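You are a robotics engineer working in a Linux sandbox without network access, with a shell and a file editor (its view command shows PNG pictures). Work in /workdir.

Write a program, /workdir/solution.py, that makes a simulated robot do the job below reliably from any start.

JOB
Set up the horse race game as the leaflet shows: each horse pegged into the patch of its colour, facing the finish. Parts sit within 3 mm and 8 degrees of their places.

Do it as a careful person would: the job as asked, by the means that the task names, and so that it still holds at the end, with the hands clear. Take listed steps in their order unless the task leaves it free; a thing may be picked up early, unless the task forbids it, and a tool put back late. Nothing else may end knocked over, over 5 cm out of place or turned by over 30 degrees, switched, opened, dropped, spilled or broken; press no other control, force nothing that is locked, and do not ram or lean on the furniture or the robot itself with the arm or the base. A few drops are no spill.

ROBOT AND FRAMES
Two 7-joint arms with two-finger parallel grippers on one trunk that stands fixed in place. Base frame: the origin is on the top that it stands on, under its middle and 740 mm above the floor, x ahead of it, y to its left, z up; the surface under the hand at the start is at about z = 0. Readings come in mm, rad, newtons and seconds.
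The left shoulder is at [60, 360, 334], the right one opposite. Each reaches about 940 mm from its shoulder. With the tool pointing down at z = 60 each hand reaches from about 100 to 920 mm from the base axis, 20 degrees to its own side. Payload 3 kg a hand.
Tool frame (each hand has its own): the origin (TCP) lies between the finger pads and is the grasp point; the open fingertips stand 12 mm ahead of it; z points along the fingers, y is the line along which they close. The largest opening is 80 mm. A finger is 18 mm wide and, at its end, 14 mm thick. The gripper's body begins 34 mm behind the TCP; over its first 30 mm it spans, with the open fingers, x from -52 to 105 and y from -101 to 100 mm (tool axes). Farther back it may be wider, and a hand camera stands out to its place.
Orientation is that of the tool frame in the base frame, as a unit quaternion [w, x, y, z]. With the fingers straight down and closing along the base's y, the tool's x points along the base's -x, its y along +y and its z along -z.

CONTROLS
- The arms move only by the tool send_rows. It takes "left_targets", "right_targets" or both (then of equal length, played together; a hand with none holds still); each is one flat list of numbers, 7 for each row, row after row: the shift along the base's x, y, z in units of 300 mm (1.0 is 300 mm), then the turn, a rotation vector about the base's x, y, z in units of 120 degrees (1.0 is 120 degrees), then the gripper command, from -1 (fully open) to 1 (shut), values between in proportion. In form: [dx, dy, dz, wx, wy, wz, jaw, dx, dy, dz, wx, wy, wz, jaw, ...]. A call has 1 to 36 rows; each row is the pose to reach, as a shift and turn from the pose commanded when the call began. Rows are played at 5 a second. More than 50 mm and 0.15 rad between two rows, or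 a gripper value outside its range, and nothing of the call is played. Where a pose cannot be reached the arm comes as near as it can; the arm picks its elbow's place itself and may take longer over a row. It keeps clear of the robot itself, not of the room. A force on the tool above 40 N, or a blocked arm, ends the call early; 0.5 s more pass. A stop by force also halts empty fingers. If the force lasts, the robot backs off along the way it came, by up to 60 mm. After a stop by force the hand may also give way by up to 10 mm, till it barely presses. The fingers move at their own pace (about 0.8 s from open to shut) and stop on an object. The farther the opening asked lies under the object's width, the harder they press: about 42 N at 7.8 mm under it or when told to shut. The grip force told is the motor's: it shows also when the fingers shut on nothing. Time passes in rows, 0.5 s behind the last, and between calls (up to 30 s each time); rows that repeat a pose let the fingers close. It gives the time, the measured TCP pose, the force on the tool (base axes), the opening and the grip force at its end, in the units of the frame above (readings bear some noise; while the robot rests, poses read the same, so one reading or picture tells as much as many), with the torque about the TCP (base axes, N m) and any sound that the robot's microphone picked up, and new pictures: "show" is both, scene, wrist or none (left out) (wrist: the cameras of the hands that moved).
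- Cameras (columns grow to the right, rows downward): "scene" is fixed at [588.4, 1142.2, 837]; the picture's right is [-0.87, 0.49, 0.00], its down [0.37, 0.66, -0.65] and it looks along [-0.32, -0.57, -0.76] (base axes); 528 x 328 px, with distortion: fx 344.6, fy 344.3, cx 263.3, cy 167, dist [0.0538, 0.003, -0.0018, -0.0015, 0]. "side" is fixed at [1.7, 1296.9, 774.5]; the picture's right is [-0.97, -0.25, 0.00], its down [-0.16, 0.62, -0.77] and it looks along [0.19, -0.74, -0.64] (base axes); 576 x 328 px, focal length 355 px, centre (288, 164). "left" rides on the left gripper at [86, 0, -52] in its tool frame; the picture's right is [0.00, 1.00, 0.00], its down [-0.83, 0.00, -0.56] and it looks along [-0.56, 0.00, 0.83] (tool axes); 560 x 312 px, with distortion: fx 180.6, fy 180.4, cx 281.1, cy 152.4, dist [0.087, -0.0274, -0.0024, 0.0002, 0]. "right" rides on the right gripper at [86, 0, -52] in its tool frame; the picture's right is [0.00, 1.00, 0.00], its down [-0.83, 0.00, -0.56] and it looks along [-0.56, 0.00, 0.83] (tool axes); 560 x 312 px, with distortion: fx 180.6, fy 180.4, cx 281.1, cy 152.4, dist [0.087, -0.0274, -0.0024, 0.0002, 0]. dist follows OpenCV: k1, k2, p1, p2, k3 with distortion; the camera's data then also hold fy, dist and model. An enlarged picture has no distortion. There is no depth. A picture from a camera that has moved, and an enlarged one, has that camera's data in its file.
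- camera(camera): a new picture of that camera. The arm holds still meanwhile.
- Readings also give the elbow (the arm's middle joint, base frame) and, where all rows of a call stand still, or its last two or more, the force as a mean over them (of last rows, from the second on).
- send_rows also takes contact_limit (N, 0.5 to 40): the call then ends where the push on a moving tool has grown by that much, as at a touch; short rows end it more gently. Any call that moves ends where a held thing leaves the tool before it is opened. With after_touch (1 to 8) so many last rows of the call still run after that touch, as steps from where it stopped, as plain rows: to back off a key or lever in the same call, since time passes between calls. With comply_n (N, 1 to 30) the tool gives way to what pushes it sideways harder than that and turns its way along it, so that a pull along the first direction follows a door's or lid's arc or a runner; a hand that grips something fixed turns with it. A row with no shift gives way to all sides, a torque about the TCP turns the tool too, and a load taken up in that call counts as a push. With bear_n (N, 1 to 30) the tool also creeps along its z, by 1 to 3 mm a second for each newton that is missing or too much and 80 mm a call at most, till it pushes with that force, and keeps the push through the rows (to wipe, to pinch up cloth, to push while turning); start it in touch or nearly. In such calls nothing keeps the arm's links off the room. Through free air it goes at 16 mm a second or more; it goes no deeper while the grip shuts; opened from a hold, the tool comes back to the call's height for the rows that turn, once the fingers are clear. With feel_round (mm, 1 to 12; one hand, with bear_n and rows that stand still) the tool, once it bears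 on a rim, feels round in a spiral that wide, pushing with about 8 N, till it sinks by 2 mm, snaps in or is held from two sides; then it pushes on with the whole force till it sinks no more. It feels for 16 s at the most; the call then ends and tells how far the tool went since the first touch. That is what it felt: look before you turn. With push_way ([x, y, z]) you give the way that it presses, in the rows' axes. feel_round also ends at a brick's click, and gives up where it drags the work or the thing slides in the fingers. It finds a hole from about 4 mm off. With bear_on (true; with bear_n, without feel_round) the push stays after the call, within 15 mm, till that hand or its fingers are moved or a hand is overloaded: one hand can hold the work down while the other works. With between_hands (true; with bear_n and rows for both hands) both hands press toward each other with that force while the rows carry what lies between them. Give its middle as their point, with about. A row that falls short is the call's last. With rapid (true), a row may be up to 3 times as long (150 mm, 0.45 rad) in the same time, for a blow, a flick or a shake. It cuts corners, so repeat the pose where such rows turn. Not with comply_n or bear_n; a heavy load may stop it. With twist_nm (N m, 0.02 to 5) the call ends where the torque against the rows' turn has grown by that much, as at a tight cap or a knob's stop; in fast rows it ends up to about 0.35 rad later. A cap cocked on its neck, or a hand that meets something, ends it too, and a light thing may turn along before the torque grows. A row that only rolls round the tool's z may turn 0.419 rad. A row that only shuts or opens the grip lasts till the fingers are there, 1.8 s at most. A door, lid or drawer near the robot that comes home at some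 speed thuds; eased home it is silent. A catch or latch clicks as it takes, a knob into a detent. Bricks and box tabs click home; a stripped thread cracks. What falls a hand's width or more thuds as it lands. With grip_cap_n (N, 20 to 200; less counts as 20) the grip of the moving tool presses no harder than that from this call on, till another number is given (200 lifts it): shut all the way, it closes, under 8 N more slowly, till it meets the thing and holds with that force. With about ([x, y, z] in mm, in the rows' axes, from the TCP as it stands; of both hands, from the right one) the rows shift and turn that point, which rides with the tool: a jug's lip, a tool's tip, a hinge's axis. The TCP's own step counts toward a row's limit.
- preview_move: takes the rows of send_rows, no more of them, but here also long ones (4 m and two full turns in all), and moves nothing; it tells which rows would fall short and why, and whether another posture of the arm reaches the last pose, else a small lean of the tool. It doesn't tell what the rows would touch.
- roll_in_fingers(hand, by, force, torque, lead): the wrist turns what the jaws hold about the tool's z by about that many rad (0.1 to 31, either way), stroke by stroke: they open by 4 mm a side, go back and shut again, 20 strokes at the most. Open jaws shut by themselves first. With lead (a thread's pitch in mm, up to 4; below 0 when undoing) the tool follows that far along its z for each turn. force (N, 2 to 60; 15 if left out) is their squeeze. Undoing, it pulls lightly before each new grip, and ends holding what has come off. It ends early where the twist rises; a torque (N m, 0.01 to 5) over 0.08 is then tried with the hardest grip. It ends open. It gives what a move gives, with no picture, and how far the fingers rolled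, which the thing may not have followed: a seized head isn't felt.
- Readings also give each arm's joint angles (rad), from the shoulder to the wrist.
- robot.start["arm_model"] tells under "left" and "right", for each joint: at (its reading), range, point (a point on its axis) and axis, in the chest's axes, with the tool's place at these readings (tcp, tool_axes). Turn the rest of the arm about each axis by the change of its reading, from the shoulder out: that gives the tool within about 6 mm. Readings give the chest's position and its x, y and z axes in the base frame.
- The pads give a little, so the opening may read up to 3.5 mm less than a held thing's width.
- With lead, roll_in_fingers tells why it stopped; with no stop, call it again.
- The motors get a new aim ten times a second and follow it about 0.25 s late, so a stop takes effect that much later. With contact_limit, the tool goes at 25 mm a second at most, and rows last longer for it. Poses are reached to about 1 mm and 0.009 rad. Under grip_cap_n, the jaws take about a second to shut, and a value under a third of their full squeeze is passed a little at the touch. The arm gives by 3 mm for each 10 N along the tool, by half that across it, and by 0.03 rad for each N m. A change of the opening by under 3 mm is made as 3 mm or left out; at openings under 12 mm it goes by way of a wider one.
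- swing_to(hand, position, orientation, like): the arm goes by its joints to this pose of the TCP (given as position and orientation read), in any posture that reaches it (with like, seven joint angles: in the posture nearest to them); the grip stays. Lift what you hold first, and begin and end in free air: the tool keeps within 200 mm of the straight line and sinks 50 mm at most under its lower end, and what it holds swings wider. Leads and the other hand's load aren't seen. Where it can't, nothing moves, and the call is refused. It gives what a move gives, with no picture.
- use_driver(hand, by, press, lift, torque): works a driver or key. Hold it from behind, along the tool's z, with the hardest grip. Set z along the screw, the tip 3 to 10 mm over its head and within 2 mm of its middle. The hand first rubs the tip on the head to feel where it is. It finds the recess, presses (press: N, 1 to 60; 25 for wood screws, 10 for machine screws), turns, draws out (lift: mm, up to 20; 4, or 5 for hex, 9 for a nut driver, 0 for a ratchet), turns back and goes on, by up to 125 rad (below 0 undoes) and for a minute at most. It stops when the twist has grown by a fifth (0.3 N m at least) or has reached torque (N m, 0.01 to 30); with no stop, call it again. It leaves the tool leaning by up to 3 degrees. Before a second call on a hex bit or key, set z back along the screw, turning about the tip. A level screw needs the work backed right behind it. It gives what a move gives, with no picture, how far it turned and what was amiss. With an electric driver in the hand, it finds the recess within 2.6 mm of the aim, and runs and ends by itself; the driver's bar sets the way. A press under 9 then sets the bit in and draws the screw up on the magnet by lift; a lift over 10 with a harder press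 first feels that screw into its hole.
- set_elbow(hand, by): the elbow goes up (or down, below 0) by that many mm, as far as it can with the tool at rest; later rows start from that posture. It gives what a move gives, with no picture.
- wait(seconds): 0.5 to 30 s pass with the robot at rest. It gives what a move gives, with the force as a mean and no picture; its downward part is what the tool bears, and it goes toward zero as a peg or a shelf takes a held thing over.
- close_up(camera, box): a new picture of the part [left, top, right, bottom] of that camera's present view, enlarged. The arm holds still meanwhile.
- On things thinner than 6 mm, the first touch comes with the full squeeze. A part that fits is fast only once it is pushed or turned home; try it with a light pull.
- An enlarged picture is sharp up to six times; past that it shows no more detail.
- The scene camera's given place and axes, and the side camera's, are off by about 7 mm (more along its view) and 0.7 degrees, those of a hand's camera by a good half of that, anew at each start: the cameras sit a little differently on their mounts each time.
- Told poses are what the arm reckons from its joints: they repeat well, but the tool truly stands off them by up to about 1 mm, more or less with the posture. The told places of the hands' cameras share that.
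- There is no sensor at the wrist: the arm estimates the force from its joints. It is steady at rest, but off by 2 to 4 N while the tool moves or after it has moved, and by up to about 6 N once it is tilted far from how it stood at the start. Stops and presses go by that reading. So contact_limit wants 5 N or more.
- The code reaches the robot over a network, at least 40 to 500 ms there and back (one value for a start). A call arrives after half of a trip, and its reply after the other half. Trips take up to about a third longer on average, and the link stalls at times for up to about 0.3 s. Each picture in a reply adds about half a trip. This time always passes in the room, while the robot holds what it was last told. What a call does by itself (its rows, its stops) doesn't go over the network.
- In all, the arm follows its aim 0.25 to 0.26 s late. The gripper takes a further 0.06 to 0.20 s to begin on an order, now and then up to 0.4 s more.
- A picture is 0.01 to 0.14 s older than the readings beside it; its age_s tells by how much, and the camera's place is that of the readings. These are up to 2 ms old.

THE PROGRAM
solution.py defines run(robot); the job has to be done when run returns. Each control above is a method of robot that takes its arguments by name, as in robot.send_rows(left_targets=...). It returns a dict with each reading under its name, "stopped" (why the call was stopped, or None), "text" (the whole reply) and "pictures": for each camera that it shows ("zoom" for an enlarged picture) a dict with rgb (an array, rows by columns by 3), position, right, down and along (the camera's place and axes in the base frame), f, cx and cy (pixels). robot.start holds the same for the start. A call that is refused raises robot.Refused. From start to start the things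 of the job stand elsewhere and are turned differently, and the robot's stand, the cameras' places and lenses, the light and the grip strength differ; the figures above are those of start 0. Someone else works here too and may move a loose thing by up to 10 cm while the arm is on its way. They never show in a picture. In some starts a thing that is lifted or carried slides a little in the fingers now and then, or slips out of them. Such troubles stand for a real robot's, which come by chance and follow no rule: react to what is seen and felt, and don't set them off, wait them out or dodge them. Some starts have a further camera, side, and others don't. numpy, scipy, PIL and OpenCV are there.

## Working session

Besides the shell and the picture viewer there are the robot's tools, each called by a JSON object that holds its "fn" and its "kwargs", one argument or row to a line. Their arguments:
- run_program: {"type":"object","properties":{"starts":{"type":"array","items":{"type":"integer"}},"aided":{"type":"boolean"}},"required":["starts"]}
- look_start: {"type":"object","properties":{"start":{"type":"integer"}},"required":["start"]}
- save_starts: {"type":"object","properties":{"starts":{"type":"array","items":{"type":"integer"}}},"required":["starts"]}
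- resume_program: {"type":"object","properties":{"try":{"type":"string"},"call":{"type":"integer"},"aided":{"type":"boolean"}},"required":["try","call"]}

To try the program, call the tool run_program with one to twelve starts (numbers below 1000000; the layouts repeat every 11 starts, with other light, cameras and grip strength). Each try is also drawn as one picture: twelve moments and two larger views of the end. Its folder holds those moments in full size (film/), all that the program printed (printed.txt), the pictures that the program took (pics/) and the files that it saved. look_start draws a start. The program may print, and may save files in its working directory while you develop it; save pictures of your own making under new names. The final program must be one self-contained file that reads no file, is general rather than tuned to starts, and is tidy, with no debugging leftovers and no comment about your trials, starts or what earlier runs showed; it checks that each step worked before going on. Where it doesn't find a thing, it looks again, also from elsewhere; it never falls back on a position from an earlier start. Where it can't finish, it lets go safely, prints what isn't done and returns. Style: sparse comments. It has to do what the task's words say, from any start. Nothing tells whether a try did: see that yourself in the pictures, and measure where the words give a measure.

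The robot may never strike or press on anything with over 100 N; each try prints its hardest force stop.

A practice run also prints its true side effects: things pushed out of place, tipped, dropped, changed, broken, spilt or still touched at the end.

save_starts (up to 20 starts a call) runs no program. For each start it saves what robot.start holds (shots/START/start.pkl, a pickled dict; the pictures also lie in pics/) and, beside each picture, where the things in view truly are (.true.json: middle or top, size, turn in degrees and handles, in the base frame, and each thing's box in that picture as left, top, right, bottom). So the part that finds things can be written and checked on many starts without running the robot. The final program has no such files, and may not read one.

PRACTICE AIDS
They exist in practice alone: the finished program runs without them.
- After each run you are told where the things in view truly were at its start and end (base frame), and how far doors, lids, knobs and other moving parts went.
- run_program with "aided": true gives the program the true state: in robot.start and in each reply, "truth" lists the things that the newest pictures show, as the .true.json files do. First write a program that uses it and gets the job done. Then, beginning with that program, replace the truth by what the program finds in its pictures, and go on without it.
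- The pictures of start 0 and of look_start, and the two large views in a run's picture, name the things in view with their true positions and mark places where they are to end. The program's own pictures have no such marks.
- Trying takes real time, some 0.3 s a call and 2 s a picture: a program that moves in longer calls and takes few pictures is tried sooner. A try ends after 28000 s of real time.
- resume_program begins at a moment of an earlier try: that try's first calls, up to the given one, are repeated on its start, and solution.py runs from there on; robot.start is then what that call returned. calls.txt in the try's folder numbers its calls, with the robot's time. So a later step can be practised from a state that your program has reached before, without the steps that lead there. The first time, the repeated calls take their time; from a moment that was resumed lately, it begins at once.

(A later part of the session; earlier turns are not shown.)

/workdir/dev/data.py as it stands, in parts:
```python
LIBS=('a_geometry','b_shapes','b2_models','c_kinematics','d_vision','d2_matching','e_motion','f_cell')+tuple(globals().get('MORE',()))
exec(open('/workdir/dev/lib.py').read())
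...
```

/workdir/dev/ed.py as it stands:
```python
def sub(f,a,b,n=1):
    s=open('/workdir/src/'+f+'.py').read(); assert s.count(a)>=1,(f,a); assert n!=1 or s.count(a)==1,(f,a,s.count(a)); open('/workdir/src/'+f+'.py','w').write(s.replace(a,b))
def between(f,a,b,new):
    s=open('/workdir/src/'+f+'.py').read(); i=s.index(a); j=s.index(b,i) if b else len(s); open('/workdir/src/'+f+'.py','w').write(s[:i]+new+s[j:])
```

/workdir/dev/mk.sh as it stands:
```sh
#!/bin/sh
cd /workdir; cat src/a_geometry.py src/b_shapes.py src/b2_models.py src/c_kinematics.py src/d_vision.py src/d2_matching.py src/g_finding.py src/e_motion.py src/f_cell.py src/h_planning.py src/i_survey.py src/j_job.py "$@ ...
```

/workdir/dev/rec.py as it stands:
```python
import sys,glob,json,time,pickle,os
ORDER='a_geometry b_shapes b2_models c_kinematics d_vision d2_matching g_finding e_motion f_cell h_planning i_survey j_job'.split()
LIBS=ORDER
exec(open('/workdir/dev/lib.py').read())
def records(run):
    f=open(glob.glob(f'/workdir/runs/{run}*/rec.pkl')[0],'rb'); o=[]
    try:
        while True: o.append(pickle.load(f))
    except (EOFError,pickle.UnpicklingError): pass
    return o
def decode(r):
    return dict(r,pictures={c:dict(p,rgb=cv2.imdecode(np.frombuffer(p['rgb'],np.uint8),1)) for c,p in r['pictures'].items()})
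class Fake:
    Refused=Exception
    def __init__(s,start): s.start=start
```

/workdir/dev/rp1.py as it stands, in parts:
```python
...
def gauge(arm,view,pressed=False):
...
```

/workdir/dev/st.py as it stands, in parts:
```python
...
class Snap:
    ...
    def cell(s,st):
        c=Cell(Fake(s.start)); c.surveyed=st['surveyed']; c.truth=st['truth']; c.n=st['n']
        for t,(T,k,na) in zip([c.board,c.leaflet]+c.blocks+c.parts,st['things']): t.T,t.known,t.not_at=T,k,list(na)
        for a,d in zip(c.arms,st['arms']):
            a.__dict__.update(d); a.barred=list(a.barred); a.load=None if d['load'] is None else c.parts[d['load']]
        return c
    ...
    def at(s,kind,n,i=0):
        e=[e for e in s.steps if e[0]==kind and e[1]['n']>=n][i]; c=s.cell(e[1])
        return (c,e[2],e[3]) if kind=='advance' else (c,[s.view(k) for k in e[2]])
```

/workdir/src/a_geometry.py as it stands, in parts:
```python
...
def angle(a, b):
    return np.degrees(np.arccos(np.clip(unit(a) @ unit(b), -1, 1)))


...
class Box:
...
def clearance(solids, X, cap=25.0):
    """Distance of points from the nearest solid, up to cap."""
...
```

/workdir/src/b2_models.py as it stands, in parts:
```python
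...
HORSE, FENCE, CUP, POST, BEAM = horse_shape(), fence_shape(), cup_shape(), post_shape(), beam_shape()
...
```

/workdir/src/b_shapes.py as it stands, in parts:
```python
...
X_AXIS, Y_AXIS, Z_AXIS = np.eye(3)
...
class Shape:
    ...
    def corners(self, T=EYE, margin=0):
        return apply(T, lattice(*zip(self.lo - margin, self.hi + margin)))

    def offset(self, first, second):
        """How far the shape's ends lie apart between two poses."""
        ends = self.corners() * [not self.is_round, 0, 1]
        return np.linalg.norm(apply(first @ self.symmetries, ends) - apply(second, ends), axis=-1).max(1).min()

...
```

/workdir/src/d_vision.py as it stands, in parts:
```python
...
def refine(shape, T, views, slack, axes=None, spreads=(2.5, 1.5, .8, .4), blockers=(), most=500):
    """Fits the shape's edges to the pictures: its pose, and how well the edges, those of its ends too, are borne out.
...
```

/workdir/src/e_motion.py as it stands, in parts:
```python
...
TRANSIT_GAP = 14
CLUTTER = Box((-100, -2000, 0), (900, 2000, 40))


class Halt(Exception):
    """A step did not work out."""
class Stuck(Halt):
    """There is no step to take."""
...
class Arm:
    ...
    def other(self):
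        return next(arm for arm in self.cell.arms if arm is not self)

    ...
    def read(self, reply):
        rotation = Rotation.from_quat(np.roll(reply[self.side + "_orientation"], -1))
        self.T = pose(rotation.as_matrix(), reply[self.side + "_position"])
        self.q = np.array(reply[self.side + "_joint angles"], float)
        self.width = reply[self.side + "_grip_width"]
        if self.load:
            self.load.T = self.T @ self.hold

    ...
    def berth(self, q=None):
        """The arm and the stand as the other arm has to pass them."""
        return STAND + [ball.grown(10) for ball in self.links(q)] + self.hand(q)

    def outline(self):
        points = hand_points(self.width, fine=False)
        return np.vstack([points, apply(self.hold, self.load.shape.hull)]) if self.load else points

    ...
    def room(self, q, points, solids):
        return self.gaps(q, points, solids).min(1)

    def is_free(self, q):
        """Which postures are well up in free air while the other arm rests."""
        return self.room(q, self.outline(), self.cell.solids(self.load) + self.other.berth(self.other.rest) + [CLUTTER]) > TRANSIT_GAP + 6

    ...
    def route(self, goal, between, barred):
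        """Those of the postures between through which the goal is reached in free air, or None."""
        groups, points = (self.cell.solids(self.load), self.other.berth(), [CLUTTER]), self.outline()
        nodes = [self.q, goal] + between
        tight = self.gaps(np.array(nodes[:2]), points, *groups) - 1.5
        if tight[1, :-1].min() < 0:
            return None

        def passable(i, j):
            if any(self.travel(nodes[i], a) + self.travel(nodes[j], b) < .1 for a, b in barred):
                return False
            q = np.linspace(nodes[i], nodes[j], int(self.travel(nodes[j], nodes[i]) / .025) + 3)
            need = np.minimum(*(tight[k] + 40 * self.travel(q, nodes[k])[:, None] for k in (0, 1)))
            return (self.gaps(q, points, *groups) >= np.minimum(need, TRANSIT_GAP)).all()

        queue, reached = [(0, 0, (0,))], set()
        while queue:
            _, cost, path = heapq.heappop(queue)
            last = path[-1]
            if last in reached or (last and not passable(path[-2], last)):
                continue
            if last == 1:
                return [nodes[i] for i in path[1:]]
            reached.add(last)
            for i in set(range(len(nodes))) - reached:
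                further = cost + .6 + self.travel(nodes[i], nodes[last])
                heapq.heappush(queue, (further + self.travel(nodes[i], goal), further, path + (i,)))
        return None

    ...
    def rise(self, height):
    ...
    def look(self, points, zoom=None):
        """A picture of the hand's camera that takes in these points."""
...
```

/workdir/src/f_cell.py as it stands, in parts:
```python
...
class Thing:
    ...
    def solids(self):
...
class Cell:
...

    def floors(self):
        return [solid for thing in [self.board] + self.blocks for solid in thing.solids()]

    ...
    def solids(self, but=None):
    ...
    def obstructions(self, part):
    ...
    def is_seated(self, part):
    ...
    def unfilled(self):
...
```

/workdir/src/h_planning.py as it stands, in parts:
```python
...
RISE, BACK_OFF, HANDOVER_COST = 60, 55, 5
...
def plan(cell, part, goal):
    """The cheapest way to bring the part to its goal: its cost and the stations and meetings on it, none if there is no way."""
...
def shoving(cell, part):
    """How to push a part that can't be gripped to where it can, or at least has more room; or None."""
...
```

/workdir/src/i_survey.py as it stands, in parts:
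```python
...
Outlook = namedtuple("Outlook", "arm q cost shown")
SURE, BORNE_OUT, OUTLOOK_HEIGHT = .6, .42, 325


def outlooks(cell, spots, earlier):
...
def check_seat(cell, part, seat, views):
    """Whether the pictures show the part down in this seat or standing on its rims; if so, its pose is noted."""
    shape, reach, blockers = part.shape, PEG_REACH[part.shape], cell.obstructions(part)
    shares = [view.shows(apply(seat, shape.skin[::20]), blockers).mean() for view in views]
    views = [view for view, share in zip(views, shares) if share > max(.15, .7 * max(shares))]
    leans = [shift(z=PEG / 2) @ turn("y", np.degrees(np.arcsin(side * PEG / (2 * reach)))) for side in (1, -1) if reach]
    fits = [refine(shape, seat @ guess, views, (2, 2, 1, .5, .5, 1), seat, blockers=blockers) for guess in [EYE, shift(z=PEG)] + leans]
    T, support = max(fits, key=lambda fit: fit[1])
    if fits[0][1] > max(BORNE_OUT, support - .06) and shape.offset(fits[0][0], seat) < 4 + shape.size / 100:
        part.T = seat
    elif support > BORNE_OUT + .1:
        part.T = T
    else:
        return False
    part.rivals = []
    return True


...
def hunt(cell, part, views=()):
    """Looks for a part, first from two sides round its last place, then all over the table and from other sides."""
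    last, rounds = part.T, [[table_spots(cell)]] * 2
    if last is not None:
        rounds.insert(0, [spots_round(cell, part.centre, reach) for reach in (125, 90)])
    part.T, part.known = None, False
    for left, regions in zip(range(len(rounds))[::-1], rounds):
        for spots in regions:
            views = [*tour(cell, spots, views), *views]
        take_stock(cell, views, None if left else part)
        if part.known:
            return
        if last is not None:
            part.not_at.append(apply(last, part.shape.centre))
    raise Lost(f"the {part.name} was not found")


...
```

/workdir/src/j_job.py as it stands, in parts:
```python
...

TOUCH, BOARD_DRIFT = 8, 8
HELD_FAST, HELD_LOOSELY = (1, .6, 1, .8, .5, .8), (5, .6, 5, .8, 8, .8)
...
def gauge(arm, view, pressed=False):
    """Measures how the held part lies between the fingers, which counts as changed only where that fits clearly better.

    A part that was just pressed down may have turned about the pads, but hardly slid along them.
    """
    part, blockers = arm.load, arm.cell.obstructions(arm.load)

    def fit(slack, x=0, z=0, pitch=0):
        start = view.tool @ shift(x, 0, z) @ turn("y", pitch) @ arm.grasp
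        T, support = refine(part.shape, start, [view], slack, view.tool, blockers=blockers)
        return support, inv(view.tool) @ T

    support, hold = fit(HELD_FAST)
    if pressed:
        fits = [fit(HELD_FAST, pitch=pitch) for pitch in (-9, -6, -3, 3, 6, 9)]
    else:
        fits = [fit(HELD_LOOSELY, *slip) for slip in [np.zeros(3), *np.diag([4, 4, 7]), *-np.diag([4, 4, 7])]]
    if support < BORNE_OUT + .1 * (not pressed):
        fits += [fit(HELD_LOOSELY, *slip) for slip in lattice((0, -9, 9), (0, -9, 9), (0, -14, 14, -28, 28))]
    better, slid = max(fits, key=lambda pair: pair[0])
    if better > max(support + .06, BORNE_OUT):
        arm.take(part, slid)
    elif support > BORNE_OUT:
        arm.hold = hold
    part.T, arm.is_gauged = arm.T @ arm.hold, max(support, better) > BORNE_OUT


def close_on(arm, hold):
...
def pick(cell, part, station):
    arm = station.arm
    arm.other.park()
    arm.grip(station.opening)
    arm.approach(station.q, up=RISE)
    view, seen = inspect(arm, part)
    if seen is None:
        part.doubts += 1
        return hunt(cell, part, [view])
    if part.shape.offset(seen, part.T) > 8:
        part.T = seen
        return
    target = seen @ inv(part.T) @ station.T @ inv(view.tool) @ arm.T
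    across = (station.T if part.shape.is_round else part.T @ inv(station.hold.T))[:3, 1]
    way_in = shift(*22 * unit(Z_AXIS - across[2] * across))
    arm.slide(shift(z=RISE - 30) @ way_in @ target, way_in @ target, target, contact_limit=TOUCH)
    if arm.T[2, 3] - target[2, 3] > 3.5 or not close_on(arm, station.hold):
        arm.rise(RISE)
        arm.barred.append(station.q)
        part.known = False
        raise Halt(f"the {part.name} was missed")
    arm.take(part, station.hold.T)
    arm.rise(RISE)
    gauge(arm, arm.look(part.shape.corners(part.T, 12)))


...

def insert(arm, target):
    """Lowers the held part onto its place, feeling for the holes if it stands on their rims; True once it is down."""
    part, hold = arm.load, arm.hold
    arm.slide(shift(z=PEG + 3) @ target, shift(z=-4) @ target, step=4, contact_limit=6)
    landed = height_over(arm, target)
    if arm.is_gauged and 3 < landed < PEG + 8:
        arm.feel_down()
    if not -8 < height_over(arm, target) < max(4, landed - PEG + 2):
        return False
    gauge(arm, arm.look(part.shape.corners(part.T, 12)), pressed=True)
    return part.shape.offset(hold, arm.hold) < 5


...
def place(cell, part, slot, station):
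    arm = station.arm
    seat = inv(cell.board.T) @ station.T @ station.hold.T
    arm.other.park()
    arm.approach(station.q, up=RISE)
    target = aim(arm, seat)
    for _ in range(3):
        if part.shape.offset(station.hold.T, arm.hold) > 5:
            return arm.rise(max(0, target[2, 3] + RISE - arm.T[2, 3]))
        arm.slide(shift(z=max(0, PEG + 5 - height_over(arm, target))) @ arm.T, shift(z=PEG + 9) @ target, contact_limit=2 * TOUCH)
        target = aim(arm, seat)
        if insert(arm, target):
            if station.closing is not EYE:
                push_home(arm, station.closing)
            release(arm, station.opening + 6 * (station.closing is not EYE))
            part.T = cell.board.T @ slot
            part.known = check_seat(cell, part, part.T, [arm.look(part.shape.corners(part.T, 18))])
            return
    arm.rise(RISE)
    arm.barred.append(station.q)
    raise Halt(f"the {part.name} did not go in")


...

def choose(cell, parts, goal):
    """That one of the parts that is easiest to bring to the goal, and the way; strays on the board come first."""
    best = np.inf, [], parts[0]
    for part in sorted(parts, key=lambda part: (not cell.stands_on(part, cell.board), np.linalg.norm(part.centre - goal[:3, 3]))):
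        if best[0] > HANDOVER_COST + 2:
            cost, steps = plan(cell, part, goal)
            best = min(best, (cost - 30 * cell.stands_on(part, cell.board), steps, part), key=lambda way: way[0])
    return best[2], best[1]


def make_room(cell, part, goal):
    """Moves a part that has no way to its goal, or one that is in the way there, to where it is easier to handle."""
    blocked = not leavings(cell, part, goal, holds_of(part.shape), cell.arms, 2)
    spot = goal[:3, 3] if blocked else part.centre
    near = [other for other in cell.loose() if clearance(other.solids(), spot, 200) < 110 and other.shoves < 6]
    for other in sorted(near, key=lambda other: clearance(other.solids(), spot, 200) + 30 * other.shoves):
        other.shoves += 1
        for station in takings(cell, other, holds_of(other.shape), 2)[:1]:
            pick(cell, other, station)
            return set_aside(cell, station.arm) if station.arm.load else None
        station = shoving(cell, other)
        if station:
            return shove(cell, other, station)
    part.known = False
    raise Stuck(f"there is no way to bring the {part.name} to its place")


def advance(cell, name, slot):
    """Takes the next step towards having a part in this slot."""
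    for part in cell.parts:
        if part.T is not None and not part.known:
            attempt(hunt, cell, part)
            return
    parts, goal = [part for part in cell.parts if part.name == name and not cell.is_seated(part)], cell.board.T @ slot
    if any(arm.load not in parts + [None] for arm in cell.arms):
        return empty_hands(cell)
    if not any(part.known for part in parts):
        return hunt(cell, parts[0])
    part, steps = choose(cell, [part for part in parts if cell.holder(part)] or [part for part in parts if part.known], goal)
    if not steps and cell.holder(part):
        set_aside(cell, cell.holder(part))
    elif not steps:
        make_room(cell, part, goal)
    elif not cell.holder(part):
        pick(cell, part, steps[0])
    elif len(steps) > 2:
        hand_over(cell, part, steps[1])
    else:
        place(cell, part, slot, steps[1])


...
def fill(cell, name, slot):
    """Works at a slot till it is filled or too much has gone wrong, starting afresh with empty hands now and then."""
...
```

```bash
cd /workdir; cp -r src src_bak8; cat > /tmp/e.py <<'E'
exec(open('/workdir/dev/ed.py').read())
# transit over the next game
sub('e_motion','CLUTTER = Box((-100, -2000, 0), (900, 2000, 40))\n','')
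sub('e_motion','''        return self.room(q, self.outline(), self.cell.solids(self.load) + self.other.berth(self.other.rest) + [CLUTTER]) > TRANSIT_GAP + 6''',
'''        solids = self.cell.solids(self.load) + self.other.berth(self.other.rest) + self.cell.low_air()
        return self.room(q, self.outline(), solids) > TRANSIT_GAP + 6''')
sub('e_motion','''        groups, points = (self.cell.solids(self.load), self.other.berth(), [CLUTTER]), self.outline()
        nodes = [self.q, goal] + between
''','''        groups = [self.cell.solids(self.load), self.other.berth()] + [[layer] for layer in self.cell.low_air()]
        nodes, points = [self.q, goal] + between, self.outline()
''')
sub('e_motion','if tight[1, :-1].min() < 0:','if tight[1, :4].min() < 0:')
sub('f_cell','''    def floors(self):''','''    def low_air(self):
        """Layers that a swing leaves as soon as it can: over the whole table, and a thicker one over the next game."""
        layers = [Box((-100, -2000, 0), (900, 2000, 40))]
        return layers if self.board.T is None else layers + [Box((-100, -2000, 0), (900, self.board.T[1, 3] - 450, 150))]

    def floors(self):''')
# gauge again after the pick
sub('j_job','''    part.T, arm.is_gauged = arm.T @ arm.hold, max(support, better) > BORNE_OUT
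''','''    part.T, arm.is_gauged = arm.T @ arm.hold, max(support, better) > BORNE_OUT
    return max(support, better)
''')
sub('j_job','''    arm.rise(RISE)
    gauge(arm, arm.look(part.shape.corners(part.T, 12)))


def hand_over''','''    for margin in (12, 40):
        arm.rise(RISE)
        if gauge(arm, arm.look(part.shape.corners(part.T, margin))) > BORNE_OUT:
            break


def hand_over''')
# seated hypothesis
sub('j_job','def insert(arm, target):','def insert(arm, target, seat):')
sub('j_job','''    gauge(arm, arm.look(part.shape.corners(part.T, 12)), pressed=True)
    return part.shape.offset(hold, arm.hold) < 5
''','''    view = arm.look(part.shape.corners(part.T, 12))
    seen, support = refine(part.shape, seat, [view], SEAT_SLACK, seat, blockers=arm.cell.obstructions(part))
    is_seen_down = support > max(BORNE_OUT, gauge(arm, view, pressed=True) - .05) and part.shape.offset(seen, seat) < 3.5
    return is_seen_down or part.shape.offset(hold, arm.hold) < 5
''')
sub('j_job','if insert(arm, target):','if insert(arm, target, cell.board.T @ slot):')
sub('i_survey','refine(shape, seat @ guess, views, (2, 2, 1, .5, .5, 1), seat,','refine(shape, seat @ guess, views, SEAT_SLACK, seat,')
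sub('i_survey','SURE, BORNE_OUT, OUTLOOK_HEIGHT = .6, .42, 325\n','SURE, BORNE_OUT, OUTLOOK_HEIGHT = .6, .42, 325\nSEAT_SLACK = (2, 2, 1, .5, .5, 1)\n')
sub('i_survey','    elif support > BORNE_OUT + .1:','    elif support > BORNE_OUT + .05 * (1 + part.doubts):')
sub('j_job','''[arm.look(part.shape.corners(part.T, 18))])
            return
''','''[arm.look(part.shape.corners(part.T, 18))])
            if not cell.is_seated(part):
                raise Halt(f"the {part.name} is not seen to be down")
            return
''')
# posts
sub('i_survey','''    part.T, part.known = None, False
    for left''','''    part.T, part.known = None, False
    for post in cell.parts if part.shape is BEAM else ():
        post.known &= post.shape is not POST
    for left''')
sub('j_job','''    if not any(part.known for part in parts):
        return hunt''','''    if name == "beam" and "post" in dict(cell.unfilled()):
        raise Stuck("the posts are not up")
    if not any(part.known for part in parts):
        return hunt''')
sub('j_job','''        for _ in range(3):
            for name, slot in cell.unfilled():
                if name != "beam" or all(step[0] != "post" for step in cell.unfilled()):
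                    fill(cell, name, slot)
''','''        for _ in range(4):
            for name, slot in cell.unfilled():
                fill(cell, name, slot)
''')
between('j_job','def choose(','def make_room','''def choose(cell, parts, goal):
    """That one of the parts that is easiest to bring to the goal, and the way; those on or right by the board come first."""
    strays = [part for part in parts if clearance(cell.board.solids(), part.centre) < 40 and part.shoves < MOST_SHOVES]
    best = None
    for part in sorted(strays or parts, key=lambda part: np.linalg.norm(part.centre - goal[:3, 3])):
        if best is None or best[0] > HANDOVER_COST + 2:
            way = *plan(cell, part, goal), part
            best = min(best or way, way, key=lambda way: way[0])
    return best[2], best[1]


''')
sub('j_job','other.shoves < 6]','other.shoves < MOST_SHOVES]')
sub('j_job','TOUCH, BOARD_DRIFT = 8, 8','TOUCH, BOARD_DRIFT, MOST_SHOVES = 8, 8, 6')
E
python3 /tmp/e.py; grep -n CLUTTER src/* dev/*.py | head; grep -n "def clearance" -A16 src/a_geometry.py; grep -n -E "NO WAY|SHOVE|shoved|found|MAKE|===" runs/027_start337/log.txt | tail -32 | cut -c1-170
```

```text
123:def clearance(solids, X, cap=25.0):
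124-    """Distance of points from the nearest solid, up to cap."""
125-    flat = X.reshape(-1, 3)
126-    gap = np.full(len(flat), float(cap))
127-    lo, hi = flat.min(0, initial=np.inf) - cap, flat.max(0, initial=-np.inf) + cap
128-    for solid in solids:
129-        if (solid.centre - solid.extent < hi).all() and (solid.centre + solid.extent > lo).all():
130-            near = (np.abs(flat - solid.centre) < solid.extent + cap).all(1)
131-            gap[near] = np.minimum(gap[near], solid.distance(flat[near]))
132-    return gap.reshape(X.shape[:-1])
133-
134-
135-def hidden(solids, X, eye):
136-    out = np.zeros(X.shape[:-1], bool)
137-    for solid in solids:
138-        ray = solid.centre - eye
139-        radius = np.linalg.norm(solid.extent)
505: 978 1802.9  986 MAKE ROOM post [480.2 225.3   8. ]
506: 978 1802.9 1026 SHOVE post [480.2 225.3   8. ] left tilt 0 [480.1 154.5  15. ] [ 0.  28.3  0. ]
508: 992 1855.1 1028   shoved to [479.7 253.4   8. ] | true [ 1.3 -7.4 -0. ] yaw 175.0 tilt 92
516:1006 1867.7 1068  found post [480. 247.   8.] tilt 92 0 | true [ 1. -1. -0.] yaw 175.0 tilt 92
517:1006 1867.7 1096  plan post [480. 247.   8.] NO WAY
518:1006 1867.7 1096 MAKE ROOM post [480. 247.   8.]
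527:1018 1909.6 1173  found post [480.4 245.7   8. ] tilt 92 0 | true [ 0.6  0.3 -0. ] yaw 175.0 tilt 92
528:1018 1909.6 1203  plan post [480.4 245.7   8. ] NO WAY
529:1018 1909.6 1203 MAKE ROOM post [480.4 245.7   8. ]
538:1026 1945.2 1271  found post [480.5 246.2   8. ] tilt 92 0 | true [ 0.5 -0.2 -0. ] yaw 175.0 tilt 92
539:1026 1945.2 1301  plan post [480.5 246.2   8. ] NO WAY
540:1026 1945.2 1301 MAKE ROOM post [480.5 246.2   8. ]
557:1031 1977.2 1344 ===  post [ 116. -122.    0.]
565:1044 1987.3 1384  found post [480.  246.3   8. ] tilt 92 0 | true [ 1.  -0.3 -0. ] yaw 175.0 tilt 92
566:1044 1987.3 1413  plan post [480.  246.3   8. ] NO WAY
567:1044 1987.3 1413 MAKE ROOM post [480.  246.3   8. ]
576:1052 2022.0 1484  found post [480.8 246.    8. ] tilt 92 0 | true [ 0.2  0.  -0. ] yaw 175.0 tilt 92
577:1052 2022.0 1514  plan post [480.8 246.    8. ] NO WAY
578:1052 2022.0 1514 MAKE ROOM post [480.8 246.    8. ]
587:1064 2061.5 1598  found post [480.1 246.    8. ] tilt 92 0 | true [ 0.9 -0.  -0. ] yaw 175.0 tilt 92
588:1064 2061.5 1629  plan post [480.1 246.    8. ] NO WAY
589:1064 2061.5 1629 MAKE ROOM post [480.1 246.    8. ]
606:1069 2093.3 1638 ===  post [ 116. -122.    0.]
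614:1082 2103.9 1680  found post [479.8 246.4   8. ] tilt 92 0 | true [ 1.2 -0.4 -0. ] yaw 175.0 tilt 92
615:1082 2103.9 1710  plan post [479.8 246.4   8. ] NO WAY
616:1082 2103.9 1710 MAKE ROOM post [479.8 246.4   8. ]
625:1090 2140.2 1745  found post [480.4 246.1   8. ] tilt 92 0 | true [ 0.6 -0.1 -0. ] yaw 175.0 tilt 92
626:1090 2140.2 1774  plan post [480.4 246.1   8. ] NO WAY
627:1090 2140.2 1774 MAKE ROOM post [480.4 246.1   8. ]
636:1102 2179.3 1821  found post [480.3 246.4   8. ] tilt 92 0 | true [ 0.7 -0.4 -0. ] yaw 175.0 tilt 92
637:1102 2179.3 1850  plan post [480.3 246.4   8. ] NO WAY
638:1102 2179.3 1850 MAKE ROOM post [480.3 246.4   8. ]
```

```bash
cd /workdir; cat > /tmp/e.py <<'E'
exec(open('/workdir/dev/ed.py').read())
sub('j_job','part.centre) < 40 and part.shoves','part.centre, 50) < 40 and part.shoves')
sub('i_survey','''    for post in cell.parts if part.shape is BEAM else ():
        post.known &= post.shape is not POST
''','''    for post in cell.parts:
        if part.shape is BEAM and post.shape is POST and cell.is_seated(post):
            post.known = False
''')
E
python3 /tmp/e.py; sh dev/mk.sh dev/wrap.py; grep -n -E "NO WAY" runs/027_start337/log.txt | head -3 | cut -c1-170; cat dev/lib.py | head -12; cat > dev/t2.py <<'E'
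exec(open('/workdir/dev/st.py').read())
S=Snap('027_start337')
n=int(sys.argv[1]); c,name,slot=S.at('advance',n); print(c.n,name,slot[:3,3],c.board.T[:3,3],c.leaflet.T[:3,3])
parts=[p for p in c.parts if p.name==name and not c.is_seated(p)]
p,steps=choose(c,parts,c.board.T@slot); print(p.centre,len(steps))
t=time.time(); s=shoving(c,p); print(time.time()-t, s and (s.arm.side,s.T[:3,3],s.closing[:3,3],angle(s.T[:3,2],-Z_AXIS)))
E
```

```text
470: 939 1696.9  889  plan post [480.2 225.3   8. ] NO WAY
487: 960 1750.6  948  plan post [480.2 225.3   8. ] NO WAY
504: 978 1802.9  986  plan post [480.2 225.3   8. ] NO WAY
import sys,glob,json,time,pickle,os
sys.path.insert(0,'/workdir/dev')
from util import load,gridimg,gam
for _f in LIBS if 'LIBS' in globals() else ('a_geometry','b_shapes','b2_models','c_kinematics','d_vision'):
    exec(compile(open(f'/workdir/src/{_f}.py').read(),_f,'exec'))
np.set_printoptions(precision=2,suppress=True,linewidth=200)
K=np.array([1,1,1,57.3,57.3,57.3])
def getview(path,mount=EYE,width=80):
    c=load(path); v=View(c,1,mount); v.raw=c['rgb']; v.blockers=[b.at(v.tool) for b in PALM[:3]+fingers(width)]; return v
def rectv(v,T,w,h,s):
    g=lattice((np.arange(int(h*s))+.5)/s-h/2,(np.arange(int(w*s))+.5)/s-w/2).reshape(int(h*s),int(w*s),2)
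    X=apply(T,np.stack([g[...,1],0*g[...,0],-g[...,0]],-1)); uv=v.project(X).astype(np.float32)
```

```bash
cd /workdir; python3 dev/t2.py 939; sed -n 455,472p runs/027_start337/log.txt | cut -c1-190
```

```text
939 post [116. 122.   0.] [335.5 380.7  21. ] [512.2 399.7   0.7]
[480.2 225.3   8. ] 0
14.597351312637329 ('left', array([483. , 287.2,  26.9]), array([  2.6, -61.9,   0. ]), np.float64(14.999999999999996))
 924 1683.9  841    closed True 13.9 14
 926 1685.1  842     gauge 0.63 0.64 0.64 0.64 0.64 0.64 0.64 0.64 n8 0.64  [-0.6 -0.2  1.5] [ 0.2 -0.2 -0. ] tilt 0.2 | true [-0.2 -1.2  2. ] yaw -97.0 tilt 0
 926 1685.1  842  plan post [434.2 146.2 116. ] 0.1 [r c0.1 tilt0 roll0 at[-0.  0. 58.] w15+7]
 926 1685.1  842   place
 927 1689.1  842 DROP post place [457.6 264.6 119.5]
 929 1691.4  842 HALT in place the post slipped out
 929 1691.4  842 HUNT post
 934 1693.3  842 tour [array([236. , 266.4, 352.1])]
 939 1696.9  843 tour [array([400.2,   5.1, 373.7])]
 939 1696.9  843     seat post False False 0.09 0.16 | true [ 22.8 -38.4 -51. ] yaw 174.0 tilt 92
 939 1696.9  843     seat post False False 0.00 0.00 | true [ 216.8 -166.9   -1. ] yaw -96.0 tilt 0
 939 1696.9  845    search post [(0.89, 480, 225, 8), (0.89, 480, 225, 8), (0.47, 475, 215, 29), (0.45, 480, 238, 8), (0.32, 476, 244, 29)]
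 939 1696.9  869    tumbled post [(0.8, 480, 225, 8, 91), (0.8, 480, 225, 8, 91), (0.8, 480, 225, 8, 91), (0.8, 480, 225, 8, 91)]
 939 1696.9  869 stock; missing [] True
 939 1696.9  869  found post [480.2 225.3   8. ] tilt 92 0 | true [-0.2  0.7 -0. ] yaw 174.0 tilt 92
 939 1696.9  889  plan post [480.2 225.3   8. ] NO WAY
 939 1696.9  897  plan post [429.7  98.2  58. ] 0.2 [r c0.1 tilt0 roll0 at[-0.  0. 57.] w14+14] [r c0.1 tilt0 roll0 at[-0.  0. 57.] w14+7]
 939 1696.9  897   pick
```

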